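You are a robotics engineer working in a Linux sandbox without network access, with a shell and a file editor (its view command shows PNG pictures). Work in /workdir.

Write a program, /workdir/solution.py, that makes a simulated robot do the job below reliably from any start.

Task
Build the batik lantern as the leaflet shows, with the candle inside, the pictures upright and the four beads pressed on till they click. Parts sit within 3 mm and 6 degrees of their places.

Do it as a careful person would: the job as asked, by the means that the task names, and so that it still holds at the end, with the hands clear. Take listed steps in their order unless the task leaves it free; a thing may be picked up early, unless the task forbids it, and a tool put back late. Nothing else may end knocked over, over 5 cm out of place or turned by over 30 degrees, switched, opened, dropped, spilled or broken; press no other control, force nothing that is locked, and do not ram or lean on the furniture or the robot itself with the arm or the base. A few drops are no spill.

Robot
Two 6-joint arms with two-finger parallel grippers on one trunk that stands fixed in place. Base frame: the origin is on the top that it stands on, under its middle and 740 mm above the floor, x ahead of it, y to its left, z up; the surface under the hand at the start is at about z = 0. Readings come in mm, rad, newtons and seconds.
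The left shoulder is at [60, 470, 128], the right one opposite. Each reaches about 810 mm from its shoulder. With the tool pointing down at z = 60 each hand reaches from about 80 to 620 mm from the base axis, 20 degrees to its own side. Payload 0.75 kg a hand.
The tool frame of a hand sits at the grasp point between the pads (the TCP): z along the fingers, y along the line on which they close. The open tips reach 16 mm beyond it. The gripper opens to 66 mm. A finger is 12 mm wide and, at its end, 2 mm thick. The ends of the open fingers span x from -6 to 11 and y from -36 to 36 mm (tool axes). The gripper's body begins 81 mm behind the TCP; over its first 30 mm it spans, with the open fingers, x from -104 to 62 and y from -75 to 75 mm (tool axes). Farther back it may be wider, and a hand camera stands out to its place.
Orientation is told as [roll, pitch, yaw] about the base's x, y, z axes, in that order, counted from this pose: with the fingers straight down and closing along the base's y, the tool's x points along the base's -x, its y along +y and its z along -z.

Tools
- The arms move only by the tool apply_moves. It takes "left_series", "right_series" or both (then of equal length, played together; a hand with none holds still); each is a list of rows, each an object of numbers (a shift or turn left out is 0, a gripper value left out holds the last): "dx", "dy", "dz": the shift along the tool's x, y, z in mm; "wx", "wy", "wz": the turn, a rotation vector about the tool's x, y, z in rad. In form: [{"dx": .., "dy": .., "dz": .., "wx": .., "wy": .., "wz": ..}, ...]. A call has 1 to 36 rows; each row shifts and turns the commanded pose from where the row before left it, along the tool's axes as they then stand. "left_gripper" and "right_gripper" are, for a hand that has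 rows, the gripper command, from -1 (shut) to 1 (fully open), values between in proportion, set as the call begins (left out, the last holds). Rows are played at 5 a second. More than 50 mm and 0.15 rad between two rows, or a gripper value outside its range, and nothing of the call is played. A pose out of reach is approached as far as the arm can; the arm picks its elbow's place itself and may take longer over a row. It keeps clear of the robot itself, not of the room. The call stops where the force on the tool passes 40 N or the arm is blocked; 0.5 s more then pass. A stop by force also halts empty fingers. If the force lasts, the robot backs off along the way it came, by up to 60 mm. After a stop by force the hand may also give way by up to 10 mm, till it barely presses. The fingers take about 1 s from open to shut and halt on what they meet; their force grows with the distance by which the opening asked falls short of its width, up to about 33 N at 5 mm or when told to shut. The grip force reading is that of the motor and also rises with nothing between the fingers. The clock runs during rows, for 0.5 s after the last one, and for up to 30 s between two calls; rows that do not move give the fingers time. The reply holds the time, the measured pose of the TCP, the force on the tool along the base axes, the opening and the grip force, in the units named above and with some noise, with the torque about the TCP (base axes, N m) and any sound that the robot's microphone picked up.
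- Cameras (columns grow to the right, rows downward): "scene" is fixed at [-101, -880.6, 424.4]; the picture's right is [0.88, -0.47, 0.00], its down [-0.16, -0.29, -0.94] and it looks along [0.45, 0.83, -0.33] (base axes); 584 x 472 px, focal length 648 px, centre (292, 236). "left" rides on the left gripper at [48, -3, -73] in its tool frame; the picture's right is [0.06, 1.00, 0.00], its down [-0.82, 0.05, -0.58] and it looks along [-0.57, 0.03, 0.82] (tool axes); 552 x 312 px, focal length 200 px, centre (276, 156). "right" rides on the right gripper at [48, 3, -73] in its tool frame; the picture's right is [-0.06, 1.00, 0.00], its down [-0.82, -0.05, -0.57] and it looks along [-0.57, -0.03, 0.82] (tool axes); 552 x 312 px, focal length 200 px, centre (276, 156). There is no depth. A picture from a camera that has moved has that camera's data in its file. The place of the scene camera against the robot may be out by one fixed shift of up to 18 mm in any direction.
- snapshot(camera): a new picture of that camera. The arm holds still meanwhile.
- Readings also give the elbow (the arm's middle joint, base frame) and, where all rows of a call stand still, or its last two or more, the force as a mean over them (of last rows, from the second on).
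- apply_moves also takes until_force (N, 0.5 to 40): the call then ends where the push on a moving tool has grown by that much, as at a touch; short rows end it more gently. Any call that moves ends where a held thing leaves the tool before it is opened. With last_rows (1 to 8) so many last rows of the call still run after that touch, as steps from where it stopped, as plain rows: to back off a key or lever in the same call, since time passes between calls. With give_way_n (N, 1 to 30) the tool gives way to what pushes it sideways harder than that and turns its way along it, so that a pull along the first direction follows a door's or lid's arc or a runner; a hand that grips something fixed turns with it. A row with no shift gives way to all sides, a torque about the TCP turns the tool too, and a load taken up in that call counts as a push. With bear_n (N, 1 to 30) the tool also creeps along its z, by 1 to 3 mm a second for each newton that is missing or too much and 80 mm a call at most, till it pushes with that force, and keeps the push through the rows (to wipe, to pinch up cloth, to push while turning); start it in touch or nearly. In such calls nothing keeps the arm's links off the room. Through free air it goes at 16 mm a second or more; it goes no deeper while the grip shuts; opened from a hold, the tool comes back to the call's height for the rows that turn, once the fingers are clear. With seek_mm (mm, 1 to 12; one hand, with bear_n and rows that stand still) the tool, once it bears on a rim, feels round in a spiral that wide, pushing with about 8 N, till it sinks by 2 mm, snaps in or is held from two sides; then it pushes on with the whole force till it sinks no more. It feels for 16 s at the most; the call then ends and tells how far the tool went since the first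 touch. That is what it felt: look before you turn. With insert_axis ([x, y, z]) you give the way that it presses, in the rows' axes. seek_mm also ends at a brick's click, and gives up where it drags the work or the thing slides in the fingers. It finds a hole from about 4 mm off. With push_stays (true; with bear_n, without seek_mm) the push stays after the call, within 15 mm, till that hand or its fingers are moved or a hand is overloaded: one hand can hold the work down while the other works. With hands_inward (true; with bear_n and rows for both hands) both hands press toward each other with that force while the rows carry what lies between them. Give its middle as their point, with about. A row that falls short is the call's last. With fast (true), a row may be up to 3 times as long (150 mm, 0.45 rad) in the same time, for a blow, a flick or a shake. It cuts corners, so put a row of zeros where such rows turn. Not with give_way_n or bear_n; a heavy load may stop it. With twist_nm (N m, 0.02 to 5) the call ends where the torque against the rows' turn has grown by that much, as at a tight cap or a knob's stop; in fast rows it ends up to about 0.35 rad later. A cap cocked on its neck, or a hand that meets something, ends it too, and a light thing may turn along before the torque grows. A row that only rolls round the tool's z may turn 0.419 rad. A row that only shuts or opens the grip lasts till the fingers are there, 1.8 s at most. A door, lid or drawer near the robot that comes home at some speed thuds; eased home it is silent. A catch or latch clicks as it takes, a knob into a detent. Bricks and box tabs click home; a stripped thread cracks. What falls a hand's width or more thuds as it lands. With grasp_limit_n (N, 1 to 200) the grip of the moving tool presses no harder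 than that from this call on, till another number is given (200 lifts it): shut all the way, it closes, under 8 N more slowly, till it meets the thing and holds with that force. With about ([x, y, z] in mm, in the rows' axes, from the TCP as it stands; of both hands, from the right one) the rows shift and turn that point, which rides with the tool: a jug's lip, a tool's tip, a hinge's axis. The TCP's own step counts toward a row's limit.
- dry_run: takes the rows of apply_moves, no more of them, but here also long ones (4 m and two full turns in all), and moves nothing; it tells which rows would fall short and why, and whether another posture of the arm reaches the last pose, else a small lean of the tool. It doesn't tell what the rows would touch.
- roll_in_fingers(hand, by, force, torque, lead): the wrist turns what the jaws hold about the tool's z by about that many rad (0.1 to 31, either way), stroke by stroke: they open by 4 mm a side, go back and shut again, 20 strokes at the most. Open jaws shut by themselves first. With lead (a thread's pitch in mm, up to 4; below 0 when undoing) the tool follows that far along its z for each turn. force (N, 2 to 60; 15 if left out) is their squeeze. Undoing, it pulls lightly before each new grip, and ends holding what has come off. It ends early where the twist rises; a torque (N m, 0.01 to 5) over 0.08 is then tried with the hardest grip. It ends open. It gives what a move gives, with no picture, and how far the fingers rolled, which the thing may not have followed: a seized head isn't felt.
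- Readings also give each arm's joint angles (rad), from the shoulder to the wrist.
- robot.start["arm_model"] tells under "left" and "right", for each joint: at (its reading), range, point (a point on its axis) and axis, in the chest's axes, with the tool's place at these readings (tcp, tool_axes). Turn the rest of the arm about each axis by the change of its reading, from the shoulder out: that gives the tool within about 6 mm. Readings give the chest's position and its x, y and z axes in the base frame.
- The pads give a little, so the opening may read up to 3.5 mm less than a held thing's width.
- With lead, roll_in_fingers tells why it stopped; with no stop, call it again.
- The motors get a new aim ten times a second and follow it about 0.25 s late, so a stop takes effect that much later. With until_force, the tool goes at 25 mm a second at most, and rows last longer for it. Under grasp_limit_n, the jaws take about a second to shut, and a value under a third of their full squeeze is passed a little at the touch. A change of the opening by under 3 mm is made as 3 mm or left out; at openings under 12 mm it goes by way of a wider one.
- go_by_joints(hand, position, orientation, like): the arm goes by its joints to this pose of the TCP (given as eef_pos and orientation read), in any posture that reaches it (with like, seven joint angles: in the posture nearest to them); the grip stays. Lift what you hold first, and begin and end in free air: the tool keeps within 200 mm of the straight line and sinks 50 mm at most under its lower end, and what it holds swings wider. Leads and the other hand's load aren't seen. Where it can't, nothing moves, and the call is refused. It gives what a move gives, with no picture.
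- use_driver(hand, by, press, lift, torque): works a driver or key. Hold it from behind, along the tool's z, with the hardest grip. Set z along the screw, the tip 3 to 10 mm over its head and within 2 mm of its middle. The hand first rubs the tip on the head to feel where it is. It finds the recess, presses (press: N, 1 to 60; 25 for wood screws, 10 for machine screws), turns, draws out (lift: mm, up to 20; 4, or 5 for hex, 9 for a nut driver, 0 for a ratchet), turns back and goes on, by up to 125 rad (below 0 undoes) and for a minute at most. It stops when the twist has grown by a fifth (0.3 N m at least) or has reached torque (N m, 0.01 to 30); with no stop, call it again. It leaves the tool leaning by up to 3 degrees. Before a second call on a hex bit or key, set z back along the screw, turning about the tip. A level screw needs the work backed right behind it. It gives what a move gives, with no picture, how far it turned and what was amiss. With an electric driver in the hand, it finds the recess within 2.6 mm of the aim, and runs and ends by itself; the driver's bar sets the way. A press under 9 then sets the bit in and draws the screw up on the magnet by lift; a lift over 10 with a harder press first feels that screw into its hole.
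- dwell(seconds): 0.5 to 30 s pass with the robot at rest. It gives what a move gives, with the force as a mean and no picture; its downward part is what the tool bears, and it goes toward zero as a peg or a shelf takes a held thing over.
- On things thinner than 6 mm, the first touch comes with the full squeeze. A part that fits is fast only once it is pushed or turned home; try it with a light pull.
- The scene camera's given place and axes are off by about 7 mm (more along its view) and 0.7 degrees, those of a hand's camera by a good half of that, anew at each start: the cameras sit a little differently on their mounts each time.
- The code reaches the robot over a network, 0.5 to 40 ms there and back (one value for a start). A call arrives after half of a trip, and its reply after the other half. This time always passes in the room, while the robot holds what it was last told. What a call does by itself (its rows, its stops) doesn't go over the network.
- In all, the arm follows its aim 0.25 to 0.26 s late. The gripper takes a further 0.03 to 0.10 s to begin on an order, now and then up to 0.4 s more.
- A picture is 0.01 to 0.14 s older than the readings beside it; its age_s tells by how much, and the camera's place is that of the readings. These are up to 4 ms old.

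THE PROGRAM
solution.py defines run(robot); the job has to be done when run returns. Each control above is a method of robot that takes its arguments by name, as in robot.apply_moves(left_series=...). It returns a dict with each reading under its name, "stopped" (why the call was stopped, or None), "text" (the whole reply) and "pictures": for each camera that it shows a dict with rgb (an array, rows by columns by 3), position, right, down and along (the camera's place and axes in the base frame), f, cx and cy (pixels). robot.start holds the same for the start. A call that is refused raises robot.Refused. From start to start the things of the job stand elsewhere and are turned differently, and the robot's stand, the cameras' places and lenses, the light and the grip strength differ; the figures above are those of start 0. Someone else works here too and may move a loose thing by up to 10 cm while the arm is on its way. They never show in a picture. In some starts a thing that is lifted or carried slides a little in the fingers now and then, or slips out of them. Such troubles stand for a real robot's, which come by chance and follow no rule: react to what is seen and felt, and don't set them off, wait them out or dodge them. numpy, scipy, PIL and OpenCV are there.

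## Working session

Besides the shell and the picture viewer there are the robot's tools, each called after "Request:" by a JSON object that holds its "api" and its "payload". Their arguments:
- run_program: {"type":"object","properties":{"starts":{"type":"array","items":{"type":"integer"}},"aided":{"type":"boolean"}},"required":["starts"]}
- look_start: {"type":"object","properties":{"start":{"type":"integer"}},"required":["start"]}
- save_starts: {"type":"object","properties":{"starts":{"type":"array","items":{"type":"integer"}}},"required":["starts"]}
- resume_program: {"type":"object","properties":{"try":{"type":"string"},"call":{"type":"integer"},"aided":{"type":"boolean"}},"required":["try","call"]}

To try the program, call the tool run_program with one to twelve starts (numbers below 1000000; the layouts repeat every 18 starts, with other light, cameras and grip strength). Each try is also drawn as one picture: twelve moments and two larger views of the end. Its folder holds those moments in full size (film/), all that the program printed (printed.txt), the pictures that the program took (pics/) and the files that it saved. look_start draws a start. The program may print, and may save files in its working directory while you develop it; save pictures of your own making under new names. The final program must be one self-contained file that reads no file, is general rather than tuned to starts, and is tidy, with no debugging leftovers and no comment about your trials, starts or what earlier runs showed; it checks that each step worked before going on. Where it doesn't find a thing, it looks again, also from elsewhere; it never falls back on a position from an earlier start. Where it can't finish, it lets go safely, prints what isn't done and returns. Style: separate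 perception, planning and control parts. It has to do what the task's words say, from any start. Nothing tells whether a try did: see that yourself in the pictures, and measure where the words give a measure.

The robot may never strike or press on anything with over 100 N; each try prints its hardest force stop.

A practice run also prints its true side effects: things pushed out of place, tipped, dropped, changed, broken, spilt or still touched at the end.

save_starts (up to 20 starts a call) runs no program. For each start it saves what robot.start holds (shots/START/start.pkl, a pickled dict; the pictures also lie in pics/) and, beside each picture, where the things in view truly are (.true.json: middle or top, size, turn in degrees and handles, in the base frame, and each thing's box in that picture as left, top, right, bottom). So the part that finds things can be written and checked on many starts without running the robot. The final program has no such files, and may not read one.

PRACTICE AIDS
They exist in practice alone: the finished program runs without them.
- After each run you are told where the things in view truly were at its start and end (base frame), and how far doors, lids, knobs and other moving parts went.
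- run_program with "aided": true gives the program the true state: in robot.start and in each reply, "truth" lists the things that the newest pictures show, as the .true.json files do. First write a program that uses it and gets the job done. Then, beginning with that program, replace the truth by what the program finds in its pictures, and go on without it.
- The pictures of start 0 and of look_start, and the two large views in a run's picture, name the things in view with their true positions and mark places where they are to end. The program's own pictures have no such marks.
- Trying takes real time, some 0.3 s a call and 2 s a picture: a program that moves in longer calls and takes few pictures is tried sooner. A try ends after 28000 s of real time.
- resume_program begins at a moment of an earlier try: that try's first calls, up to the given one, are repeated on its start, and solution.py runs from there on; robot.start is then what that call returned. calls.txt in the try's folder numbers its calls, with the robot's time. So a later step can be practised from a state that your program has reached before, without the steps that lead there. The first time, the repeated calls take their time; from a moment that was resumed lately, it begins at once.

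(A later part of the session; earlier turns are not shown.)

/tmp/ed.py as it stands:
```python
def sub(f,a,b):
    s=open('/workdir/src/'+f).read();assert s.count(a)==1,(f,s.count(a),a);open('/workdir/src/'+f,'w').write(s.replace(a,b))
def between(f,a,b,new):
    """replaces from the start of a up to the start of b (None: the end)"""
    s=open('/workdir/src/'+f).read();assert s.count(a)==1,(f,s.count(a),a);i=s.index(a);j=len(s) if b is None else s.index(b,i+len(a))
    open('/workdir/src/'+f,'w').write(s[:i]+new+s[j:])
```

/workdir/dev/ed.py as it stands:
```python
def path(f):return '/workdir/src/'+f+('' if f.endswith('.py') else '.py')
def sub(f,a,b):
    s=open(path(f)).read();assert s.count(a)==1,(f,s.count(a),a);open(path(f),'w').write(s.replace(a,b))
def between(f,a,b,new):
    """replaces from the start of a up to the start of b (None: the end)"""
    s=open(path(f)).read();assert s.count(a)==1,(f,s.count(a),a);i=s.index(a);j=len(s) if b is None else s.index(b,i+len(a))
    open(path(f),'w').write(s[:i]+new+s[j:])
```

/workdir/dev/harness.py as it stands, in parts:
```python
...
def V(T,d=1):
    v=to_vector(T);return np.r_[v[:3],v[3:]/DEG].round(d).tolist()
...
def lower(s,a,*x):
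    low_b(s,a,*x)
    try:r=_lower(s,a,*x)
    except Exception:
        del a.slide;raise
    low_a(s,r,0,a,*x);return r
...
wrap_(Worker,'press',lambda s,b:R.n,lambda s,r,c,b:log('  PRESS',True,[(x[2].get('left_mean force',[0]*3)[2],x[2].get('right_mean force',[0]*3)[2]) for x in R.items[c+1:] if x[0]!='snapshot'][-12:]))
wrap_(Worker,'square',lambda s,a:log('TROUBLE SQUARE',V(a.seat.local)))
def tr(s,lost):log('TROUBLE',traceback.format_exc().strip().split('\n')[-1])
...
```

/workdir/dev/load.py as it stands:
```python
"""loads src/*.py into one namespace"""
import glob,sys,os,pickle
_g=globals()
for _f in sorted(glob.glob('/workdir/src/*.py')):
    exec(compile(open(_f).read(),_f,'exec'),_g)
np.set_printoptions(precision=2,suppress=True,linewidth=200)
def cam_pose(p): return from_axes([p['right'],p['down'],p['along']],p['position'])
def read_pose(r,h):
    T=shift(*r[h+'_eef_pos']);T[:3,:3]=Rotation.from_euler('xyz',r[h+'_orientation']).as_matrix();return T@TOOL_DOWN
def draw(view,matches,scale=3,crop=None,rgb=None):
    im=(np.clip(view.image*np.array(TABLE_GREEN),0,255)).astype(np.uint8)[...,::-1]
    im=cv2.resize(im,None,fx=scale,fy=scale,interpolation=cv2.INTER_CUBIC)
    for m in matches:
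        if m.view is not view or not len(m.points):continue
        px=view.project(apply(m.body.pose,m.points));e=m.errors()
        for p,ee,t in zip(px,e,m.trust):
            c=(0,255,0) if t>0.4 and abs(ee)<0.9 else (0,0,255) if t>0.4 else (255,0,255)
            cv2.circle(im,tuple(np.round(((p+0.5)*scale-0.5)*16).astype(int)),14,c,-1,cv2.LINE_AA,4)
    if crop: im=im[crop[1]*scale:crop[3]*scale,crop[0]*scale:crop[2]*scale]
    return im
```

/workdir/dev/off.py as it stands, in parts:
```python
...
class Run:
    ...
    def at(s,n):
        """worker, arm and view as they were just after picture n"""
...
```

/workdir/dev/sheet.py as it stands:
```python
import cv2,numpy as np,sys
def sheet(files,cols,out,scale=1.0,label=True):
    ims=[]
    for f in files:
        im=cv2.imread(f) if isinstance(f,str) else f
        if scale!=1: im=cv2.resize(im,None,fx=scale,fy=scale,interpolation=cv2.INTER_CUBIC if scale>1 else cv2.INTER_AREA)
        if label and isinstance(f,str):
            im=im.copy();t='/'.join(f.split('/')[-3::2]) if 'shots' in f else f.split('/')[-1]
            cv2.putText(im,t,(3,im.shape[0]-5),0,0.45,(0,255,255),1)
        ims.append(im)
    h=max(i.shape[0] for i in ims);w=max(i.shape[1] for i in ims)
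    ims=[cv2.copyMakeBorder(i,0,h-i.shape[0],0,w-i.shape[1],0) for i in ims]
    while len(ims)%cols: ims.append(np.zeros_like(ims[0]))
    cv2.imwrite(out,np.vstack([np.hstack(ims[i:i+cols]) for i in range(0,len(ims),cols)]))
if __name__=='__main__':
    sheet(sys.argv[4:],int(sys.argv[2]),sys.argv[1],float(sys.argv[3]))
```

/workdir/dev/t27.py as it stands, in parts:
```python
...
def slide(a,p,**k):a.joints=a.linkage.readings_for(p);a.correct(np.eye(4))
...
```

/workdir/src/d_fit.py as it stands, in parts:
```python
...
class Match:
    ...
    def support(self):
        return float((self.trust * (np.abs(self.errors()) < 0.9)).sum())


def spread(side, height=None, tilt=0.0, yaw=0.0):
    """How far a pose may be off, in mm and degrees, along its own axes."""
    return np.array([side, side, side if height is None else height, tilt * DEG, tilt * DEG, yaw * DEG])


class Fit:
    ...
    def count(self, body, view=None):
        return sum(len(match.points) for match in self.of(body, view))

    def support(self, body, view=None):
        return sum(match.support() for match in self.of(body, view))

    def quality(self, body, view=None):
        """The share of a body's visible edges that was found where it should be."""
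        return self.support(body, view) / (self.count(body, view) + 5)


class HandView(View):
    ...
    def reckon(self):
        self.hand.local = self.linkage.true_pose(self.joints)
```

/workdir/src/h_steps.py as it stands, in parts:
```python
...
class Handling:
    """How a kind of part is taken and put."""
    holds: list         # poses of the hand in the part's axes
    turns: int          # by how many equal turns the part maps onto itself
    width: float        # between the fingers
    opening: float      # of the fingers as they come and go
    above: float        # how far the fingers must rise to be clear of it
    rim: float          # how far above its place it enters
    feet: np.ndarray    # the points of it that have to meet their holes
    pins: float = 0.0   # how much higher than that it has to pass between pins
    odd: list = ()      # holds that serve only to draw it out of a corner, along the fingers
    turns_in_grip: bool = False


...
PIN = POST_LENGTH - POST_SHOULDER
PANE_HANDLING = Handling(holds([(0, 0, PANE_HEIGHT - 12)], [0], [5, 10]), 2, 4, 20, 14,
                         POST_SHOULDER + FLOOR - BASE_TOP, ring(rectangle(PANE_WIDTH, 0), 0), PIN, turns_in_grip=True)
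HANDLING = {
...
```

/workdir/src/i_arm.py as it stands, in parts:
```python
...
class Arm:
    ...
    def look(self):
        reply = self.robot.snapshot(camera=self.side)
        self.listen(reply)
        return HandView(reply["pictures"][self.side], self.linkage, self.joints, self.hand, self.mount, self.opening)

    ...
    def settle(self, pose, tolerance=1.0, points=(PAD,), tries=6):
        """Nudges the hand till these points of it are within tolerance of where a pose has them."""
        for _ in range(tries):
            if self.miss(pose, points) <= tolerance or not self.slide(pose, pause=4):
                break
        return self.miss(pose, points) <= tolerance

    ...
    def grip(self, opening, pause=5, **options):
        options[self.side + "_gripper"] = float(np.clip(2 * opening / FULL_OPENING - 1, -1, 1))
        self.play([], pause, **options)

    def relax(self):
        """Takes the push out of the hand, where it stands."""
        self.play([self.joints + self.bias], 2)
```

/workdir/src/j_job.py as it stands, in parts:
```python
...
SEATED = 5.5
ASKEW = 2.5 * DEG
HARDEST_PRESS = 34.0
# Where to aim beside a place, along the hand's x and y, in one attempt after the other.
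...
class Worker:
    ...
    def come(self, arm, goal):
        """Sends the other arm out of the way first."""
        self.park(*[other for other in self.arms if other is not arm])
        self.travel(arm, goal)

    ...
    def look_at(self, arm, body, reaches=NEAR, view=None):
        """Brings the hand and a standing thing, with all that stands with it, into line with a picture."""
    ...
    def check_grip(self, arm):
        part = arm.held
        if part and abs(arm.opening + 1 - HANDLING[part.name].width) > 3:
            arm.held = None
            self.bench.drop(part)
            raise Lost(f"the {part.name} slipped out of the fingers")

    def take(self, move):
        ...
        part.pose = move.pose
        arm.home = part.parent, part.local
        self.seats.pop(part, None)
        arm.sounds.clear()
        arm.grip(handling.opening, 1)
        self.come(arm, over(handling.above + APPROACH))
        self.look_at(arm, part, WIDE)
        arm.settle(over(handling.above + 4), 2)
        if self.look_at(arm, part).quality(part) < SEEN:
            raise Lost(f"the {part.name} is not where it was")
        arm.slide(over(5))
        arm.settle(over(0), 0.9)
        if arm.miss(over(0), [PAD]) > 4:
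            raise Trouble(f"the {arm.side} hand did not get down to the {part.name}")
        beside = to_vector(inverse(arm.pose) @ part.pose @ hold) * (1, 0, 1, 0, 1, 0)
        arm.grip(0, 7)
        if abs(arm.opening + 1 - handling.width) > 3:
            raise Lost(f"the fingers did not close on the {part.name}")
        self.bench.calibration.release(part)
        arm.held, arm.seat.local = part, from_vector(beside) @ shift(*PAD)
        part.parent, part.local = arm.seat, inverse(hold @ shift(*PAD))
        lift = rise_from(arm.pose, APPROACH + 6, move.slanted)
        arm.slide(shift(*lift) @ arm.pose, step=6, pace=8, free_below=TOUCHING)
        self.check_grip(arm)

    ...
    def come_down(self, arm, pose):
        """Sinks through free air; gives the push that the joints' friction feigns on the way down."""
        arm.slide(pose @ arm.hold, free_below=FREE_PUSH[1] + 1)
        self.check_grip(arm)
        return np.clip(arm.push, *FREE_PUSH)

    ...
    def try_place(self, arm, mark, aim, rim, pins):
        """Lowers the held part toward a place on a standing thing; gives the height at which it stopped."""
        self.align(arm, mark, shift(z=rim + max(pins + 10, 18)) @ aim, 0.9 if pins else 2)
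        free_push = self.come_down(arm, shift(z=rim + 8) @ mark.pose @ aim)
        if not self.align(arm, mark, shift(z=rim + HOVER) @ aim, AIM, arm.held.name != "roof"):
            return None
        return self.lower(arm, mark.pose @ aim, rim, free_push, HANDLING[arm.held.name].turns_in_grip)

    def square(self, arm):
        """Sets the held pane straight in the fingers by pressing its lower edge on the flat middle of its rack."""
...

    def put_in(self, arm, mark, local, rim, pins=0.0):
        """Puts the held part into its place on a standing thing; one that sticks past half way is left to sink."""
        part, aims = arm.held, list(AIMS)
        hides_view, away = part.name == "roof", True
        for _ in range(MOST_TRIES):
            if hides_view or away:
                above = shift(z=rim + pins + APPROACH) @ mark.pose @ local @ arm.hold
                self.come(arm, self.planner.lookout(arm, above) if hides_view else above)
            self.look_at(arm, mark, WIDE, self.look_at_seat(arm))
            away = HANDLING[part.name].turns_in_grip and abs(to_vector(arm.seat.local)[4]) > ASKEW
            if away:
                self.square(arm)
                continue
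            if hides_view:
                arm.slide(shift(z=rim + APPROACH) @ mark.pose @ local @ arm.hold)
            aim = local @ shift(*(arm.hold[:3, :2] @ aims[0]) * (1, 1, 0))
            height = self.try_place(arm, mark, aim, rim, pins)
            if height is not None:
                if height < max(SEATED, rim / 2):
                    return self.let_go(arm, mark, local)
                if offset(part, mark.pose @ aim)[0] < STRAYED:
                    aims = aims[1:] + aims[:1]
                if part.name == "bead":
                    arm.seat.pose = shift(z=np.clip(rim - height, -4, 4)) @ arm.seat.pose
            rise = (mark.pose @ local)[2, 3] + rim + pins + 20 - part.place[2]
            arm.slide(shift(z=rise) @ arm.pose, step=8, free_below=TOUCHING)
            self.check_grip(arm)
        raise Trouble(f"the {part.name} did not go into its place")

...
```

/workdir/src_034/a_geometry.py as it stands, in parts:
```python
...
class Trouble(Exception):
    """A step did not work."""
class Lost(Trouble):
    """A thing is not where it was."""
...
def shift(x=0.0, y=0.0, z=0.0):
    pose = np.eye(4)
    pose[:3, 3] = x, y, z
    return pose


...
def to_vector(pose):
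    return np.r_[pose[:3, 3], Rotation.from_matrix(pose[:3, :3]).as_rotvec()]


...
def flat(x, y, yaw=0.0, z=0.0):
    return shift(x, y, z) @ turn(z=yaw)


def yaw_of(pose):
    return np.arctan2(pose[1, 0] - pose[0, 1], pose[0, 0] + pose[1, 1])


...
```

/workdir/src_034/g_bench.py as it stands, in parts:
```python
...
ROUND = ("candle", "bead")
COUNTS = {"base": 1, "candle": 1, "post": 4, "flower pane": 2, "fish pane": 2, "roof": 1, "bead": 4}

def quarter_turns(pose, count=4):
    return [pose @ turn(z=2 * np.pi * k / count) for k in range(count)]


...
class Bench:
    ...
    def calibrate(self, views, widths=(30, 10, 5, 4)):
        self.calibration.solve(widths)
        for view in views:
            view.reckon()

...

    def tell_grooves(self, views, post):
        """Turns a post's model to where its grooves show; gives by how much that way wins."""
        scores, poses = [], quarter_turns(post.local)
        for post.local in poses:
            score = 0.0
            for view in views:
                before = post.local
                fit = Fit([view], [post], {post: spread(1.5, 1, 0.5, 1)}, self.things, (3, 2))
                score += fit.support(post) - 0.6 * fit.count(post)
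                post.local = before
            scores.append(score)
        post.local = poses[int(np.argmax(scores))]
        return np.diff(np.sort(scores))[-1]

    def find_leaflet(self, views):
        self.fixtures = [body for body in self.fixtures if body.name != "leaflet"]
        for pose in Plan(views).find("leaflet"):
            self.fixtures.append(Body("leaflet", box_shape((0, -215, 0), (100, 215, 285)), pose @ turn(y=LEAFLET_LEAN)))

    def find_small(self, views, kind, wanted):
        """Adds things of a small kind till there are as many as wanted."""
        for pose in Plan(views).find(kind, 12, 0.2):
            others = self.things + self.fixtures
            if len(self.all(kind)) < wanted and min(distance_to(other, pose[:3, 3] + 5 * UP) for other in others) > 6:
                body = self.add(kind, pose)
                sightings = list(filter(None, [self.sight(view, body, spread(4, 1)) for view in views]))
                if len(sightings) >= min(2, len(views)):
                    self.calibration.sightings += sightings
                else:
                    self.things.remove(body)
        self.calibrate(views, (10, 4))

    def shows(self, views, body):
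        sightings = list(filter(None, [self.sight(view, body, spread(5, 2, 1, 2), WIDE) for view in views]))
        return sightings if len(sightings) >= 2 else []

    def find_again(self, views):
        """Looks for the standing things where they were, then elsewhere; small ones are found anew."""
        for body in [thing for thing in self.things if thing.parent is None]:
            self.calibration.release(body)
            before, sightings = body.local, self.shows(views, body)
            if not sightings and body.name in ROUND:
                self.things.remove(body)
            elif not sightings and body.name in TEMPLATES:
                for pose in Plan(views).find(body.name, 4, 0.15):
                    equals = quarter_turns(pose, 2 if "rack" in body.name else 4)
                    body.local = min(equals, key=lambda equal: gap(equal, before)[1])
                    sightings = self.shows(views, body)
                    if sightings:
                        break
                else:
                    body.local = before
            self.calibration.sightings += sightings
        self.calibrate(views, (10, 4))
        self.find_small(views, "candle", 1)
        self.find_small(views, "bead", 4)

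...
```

View /workdir/v/a.png

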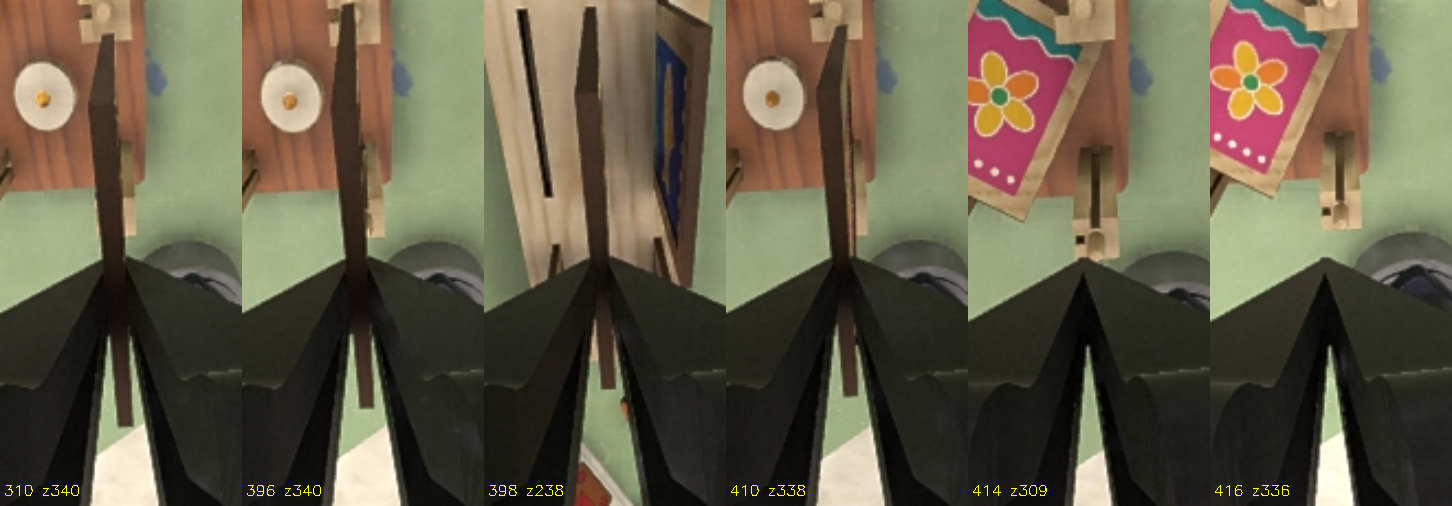

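```bash
cd /workdir/dev && python - <<'E'
from ed import *
sub('h_steps','PANE_HEIGHT - 12)]','PANE_HEIGHT - 19)]')
sub('h_steps','[5, 10]), 2, 4, 20, 14,','[5, 10]), 2, 4, 20, 21,')
sub('h_steps','''    turns_in_grip: bool = False
''','''    thin: bool = False  # it turns in the fingers when a corner of it is pushed

    def gripped(self, opening):
        return abs(opening + 1 - self.width) < min(3, self.width / 2)
''')
sub('h_steps','turns_in_grip=True','thin=True')
sub('j_job','if part and abs(arm.opening + 1 - HANDLING[part.name].width) > 3:','if part and not HANDLING[part.name].gripped(arm.opening):')
sub('j_job','if abs(arm.opening + 1 - handling.width) > 3:','if not handling.gripped(arm.opening):')
sub('j_job','''        if self.look_at(arm, part).quality(part) < SEEN:
            raise Lost(f"the {part.name} is not where it was")
''','''        view = arm.look()
        if self.look_at(arm, part, view=view).quality(part) < SEEN:
            raise Lost(f"the {part.name} is not where it was")
        if part.name == "post" and self.bench.tell_grooves([view], part, 2.5):
            raise Trouble("the post's grooves face another way than it seemed from afar")
''')
between('j_job','HANDLING[arm.held.name].turns_in_grip)','    def put_in(','''HANDLING[arm.held.name].thin)

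    def regrip(self, arm):
        """Takes the held pane anew while it stands on the flat middle of its rack."""
        rack, local = arm.home
        place = flat(local[0, 3], 0, yaw_of(local), rack.shape.top)
        self.come(arm, shift(z=APPROACH + 10) @ rack.pose @ place @ arm.hold)
        self.look_at(arm, rack, WIDE)
        self.lower(arm, rack.pose @ place, 5, self.come_down(arm, shift(z=10) @ rack.pose @ place), gently=True)
        arm.relax()
        arm.grip(LOOSE_GRIP)
        arm.seat.local = shift(*PAD)
        arm.settle(rack.pose @ place @ arm.hold, 0.9)
        arm.grip(0, 7)
        arm.slide(shift(z=APPROACH) @ arm.pose, step=6, pace=8, free_below=TOUCHING)
        self.check_grip(arm)

''')
sub('j_job','''            away = HANDLING[part.name].turns_in_grip and abs(to_vector(arm.seat.local)[4]) > ASKEW
            if away:
                self.square(arm)
''','''            _, _, slid, _, turned, _ = to_vector(shift(*-PAD) @ arm.seat.local)
            away = HANDLING[part.name].thin and (abs(turned) > ASKEW or slid > SLID_FAR)
            if away:
                self.regrip(arm)
''')
sub('j_job','ASKEW = 2.5 * DEG\n','ASKEW = 3 * DEG\nSLID_FAR = 11.0\nLOOSE_GRIP = 12.0\n')
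between('g_bench','    def tell_grooves(self, views, post):','    def find_leaflet','''    def tell_grooves(self, views, post, favour=0.0):
        """Turns a post's model to where its grooves show, with some favour for how it stands; tells if it did."""
        scores, poses = [], quarter_turns(post.local)
        for post.local in poses:
            score = 0.0 if scores else favour
            for view in views:
                before = post.local
                fit = Fit([view], [post], {post: spread(1.5, 1, 0.5, 1)}, self.things, (3, 2))
                score += fit.support(post) - 0.6 * fit.count(post)
                post.local = before
            scores.append(score)
        post.local = poses[int(np.argmax(scores))]
        return np.argmax(scores) > 0

''')
sub('g_bench','''    def find_again(self, views):
        """Looks for the standing things where they were, then elsewhere; small ones are found anew."""
        for body in [thing for thing in self.things if thing.parent is None]:
''','''    def find_in_holder(self, views, part):
        """A post or a pane that was lost may stand in the socket or slot that was nearest."""
        seats = [(holder, local) for holder in self.all(*HOLDERS)
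                 for place in HOLDERS[holder.name] for local in quarter_turns(place)]
        part.parent, part.local = min(seats, key=lambda seat: np.dot(gap(seat[0].pose @ seat[1], part.pose), (1, 50)))
        if not self.shows(views, part):
            self.things.remove(part)

    def find_again(self, views):
        """Looks for the standing things where they were, then elsewhere; small ones are found anew."""
        standing = [thing for thing in self.things if thing.parent is None]
        for body in [thing for thing in standing if thing.name in TEMPLATES]:
''')
sub('g_bench','elif not sightings and body.name in TEMPLATES:','elif not sightings:')
sub('g_bench','''        self.calibrate(views, (10, 4))
        self.find_small(views, "candle", 1)
        self.find_small(views, "bead", 4)

    def missing''','''        self.calibrate(views, (10, 4))
        for part in [thing for thing in standing if thing.name not in TEMPLATES]:
            self.find_in_holder(views, part)
        self.find_small(views, "candle", 1)
        self.find_small(views, "bead", 4)

    def missing''')
sub('g_bench','''COUNTS = {''','''HOLDERS = {"base": SOCKETS + SLOTS, "post rack": POST_PLACES, "pane rack": PANE_PLACES}
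COUNTS = {''')
E
sed -i "s/wrap_(Worker,'square'/wrap_(Worker,'regrip'/; s/TROUBLE SQUARE/TROUBLE REGRIP/" harness.py
export OMP_NUM_THREADS=1 OPENBLAS_NUM_THREADS=1
cat > t46.py <<'E'
from off import *
import load,re
# scores of the four turns in the survey, per view
name=sys.argv[1];r=Run(name);n0=int([l for l in open(f'/workdir/runs/{name}/trace.txt') if 'SURVEY' in l][0].split()[0])
W,_,_=r.at(min(k for k in r.S if k>n0));B=W.bench;views=[]
for n in sorted(k for k in r.S if k<=n0):
    _,a,v=r.at(n);A=W.arms[a.side=='right'];v.linkage=A.linkage;v.camera.local=A.mount;v.reckon();views.append(v)
for post in B.all('post'):
    S=[]
    for v in sorted(views,key=lambda v:np.linalg.norm(v.camera.place-post.place))[:6]:
        b=post.local;row=[]
        for post.local in quarter_turns(b):
            f=Fit([v],[post],{post:spread(1.5,1,.5,1)},B.things,(3,2));row.append(f.support(post)-.6*f.count(post))
        post.local=b;S.append(row)
    S=np.array(S);print(name,V(post.pose,0),(S.sum(0)-S.sum(0)[0]).round(1))
E
for r in 037_start39 035_start34 035_start27; do python t46.py $r; done
```

```text
037_start39 [406.0, 229.0, 6.0, -0.0, -0.0, -92.0] [  0.   -0.5 -77.  -75.3]
037_start39 [404.0, 174.0, 6.0, 0.0, 0.0, -2.0] [   0.   -79.5 -144.3  -64.5]
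037_start39 [403.0, 119.0, 6.0, -0.0, -0.0, -92.0] [   0.   -72.7 -152.7  -79.3]
037_start39 [401.0, 64.0, 6.0, 0.0, 0.0, 178.0] [   0.   -72.5 -171.6 -107.5]
035_start34 [435.0, 254.0, 6.0, 0.0, 0.0, -89.0] [  0.   -2.2 -84.5 -75.4]
035_start34 [436.0, 199.0, 6.0, 0.0, 0.0, 1.0] [   0.   -91.4 -117.4  -35.5]
035_start34 [437.0, 144.0, 6.0, 0.0, 0.0, -89.0] [   0.   -75.6 -158.3  -75.1]
035_start34 [437.0, 89.0, 6.0, -0.0, -0.0, -179.0] [   0.   -46.4 -135.2  -84.3]
035_start27 [232.0, 151.0, 6.0, 0.0, 0.0, 173.0] [  0.  -27.3 -65.  -41.3]
035_start27 [238.0, 206.0, 6.0, -0.0, -0.0, -97.0] [  0.  -21.7 -35.6 -16.9]
035_start27 [245.0, 260.0, 6.0, 0.0, 0.0, -7.0] [  0.   -7.7 -16.5  -5.1]
035_start27 [252.0, 315.0, 6.0, -0.0, -0.0, -97.0] [  0.  -15.8 -32.7 -14.9]
```

```bash
cd /workdir && ls && wc -l src/*.py && cat dev/build.sh && cat solution.py | head -30
```

```text
dev
pics
runs
shots
solution.py
src
src_029
src_034
start0
v
  100 src/a_geometry.py
   89 src/b_shapes.py
  139 src/c_parts.py
  317 src/d_fit.py
   82 src/e_search.py
  137 src/f_linkage.py
  212 src/g_bench.py
  144 src/h_plan.py
  212 src/h_steps.py
  168 src/i_arm.py
  328 src/j_job.py
  134 src/k_run.py
 2062 total
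#!/bin/bash
# build.sh final | dev
cd /workdir
if [ "$1" = dev ]; then cp dev/x_dev_solution.py solution.py; else
python - <<'PY'
import glob
parts=[open(f).read().strip('\n') for f in sorted(glob.glob('/workdir/src/*.py'))]
open('/workdir/solution.py','w').write('\n\n\n'.join(parts)+'\n')
PY
fi
wc -l solution.py
import sys
sys.path.insert(0,'/workdir/dev')
from harness import go as run
```

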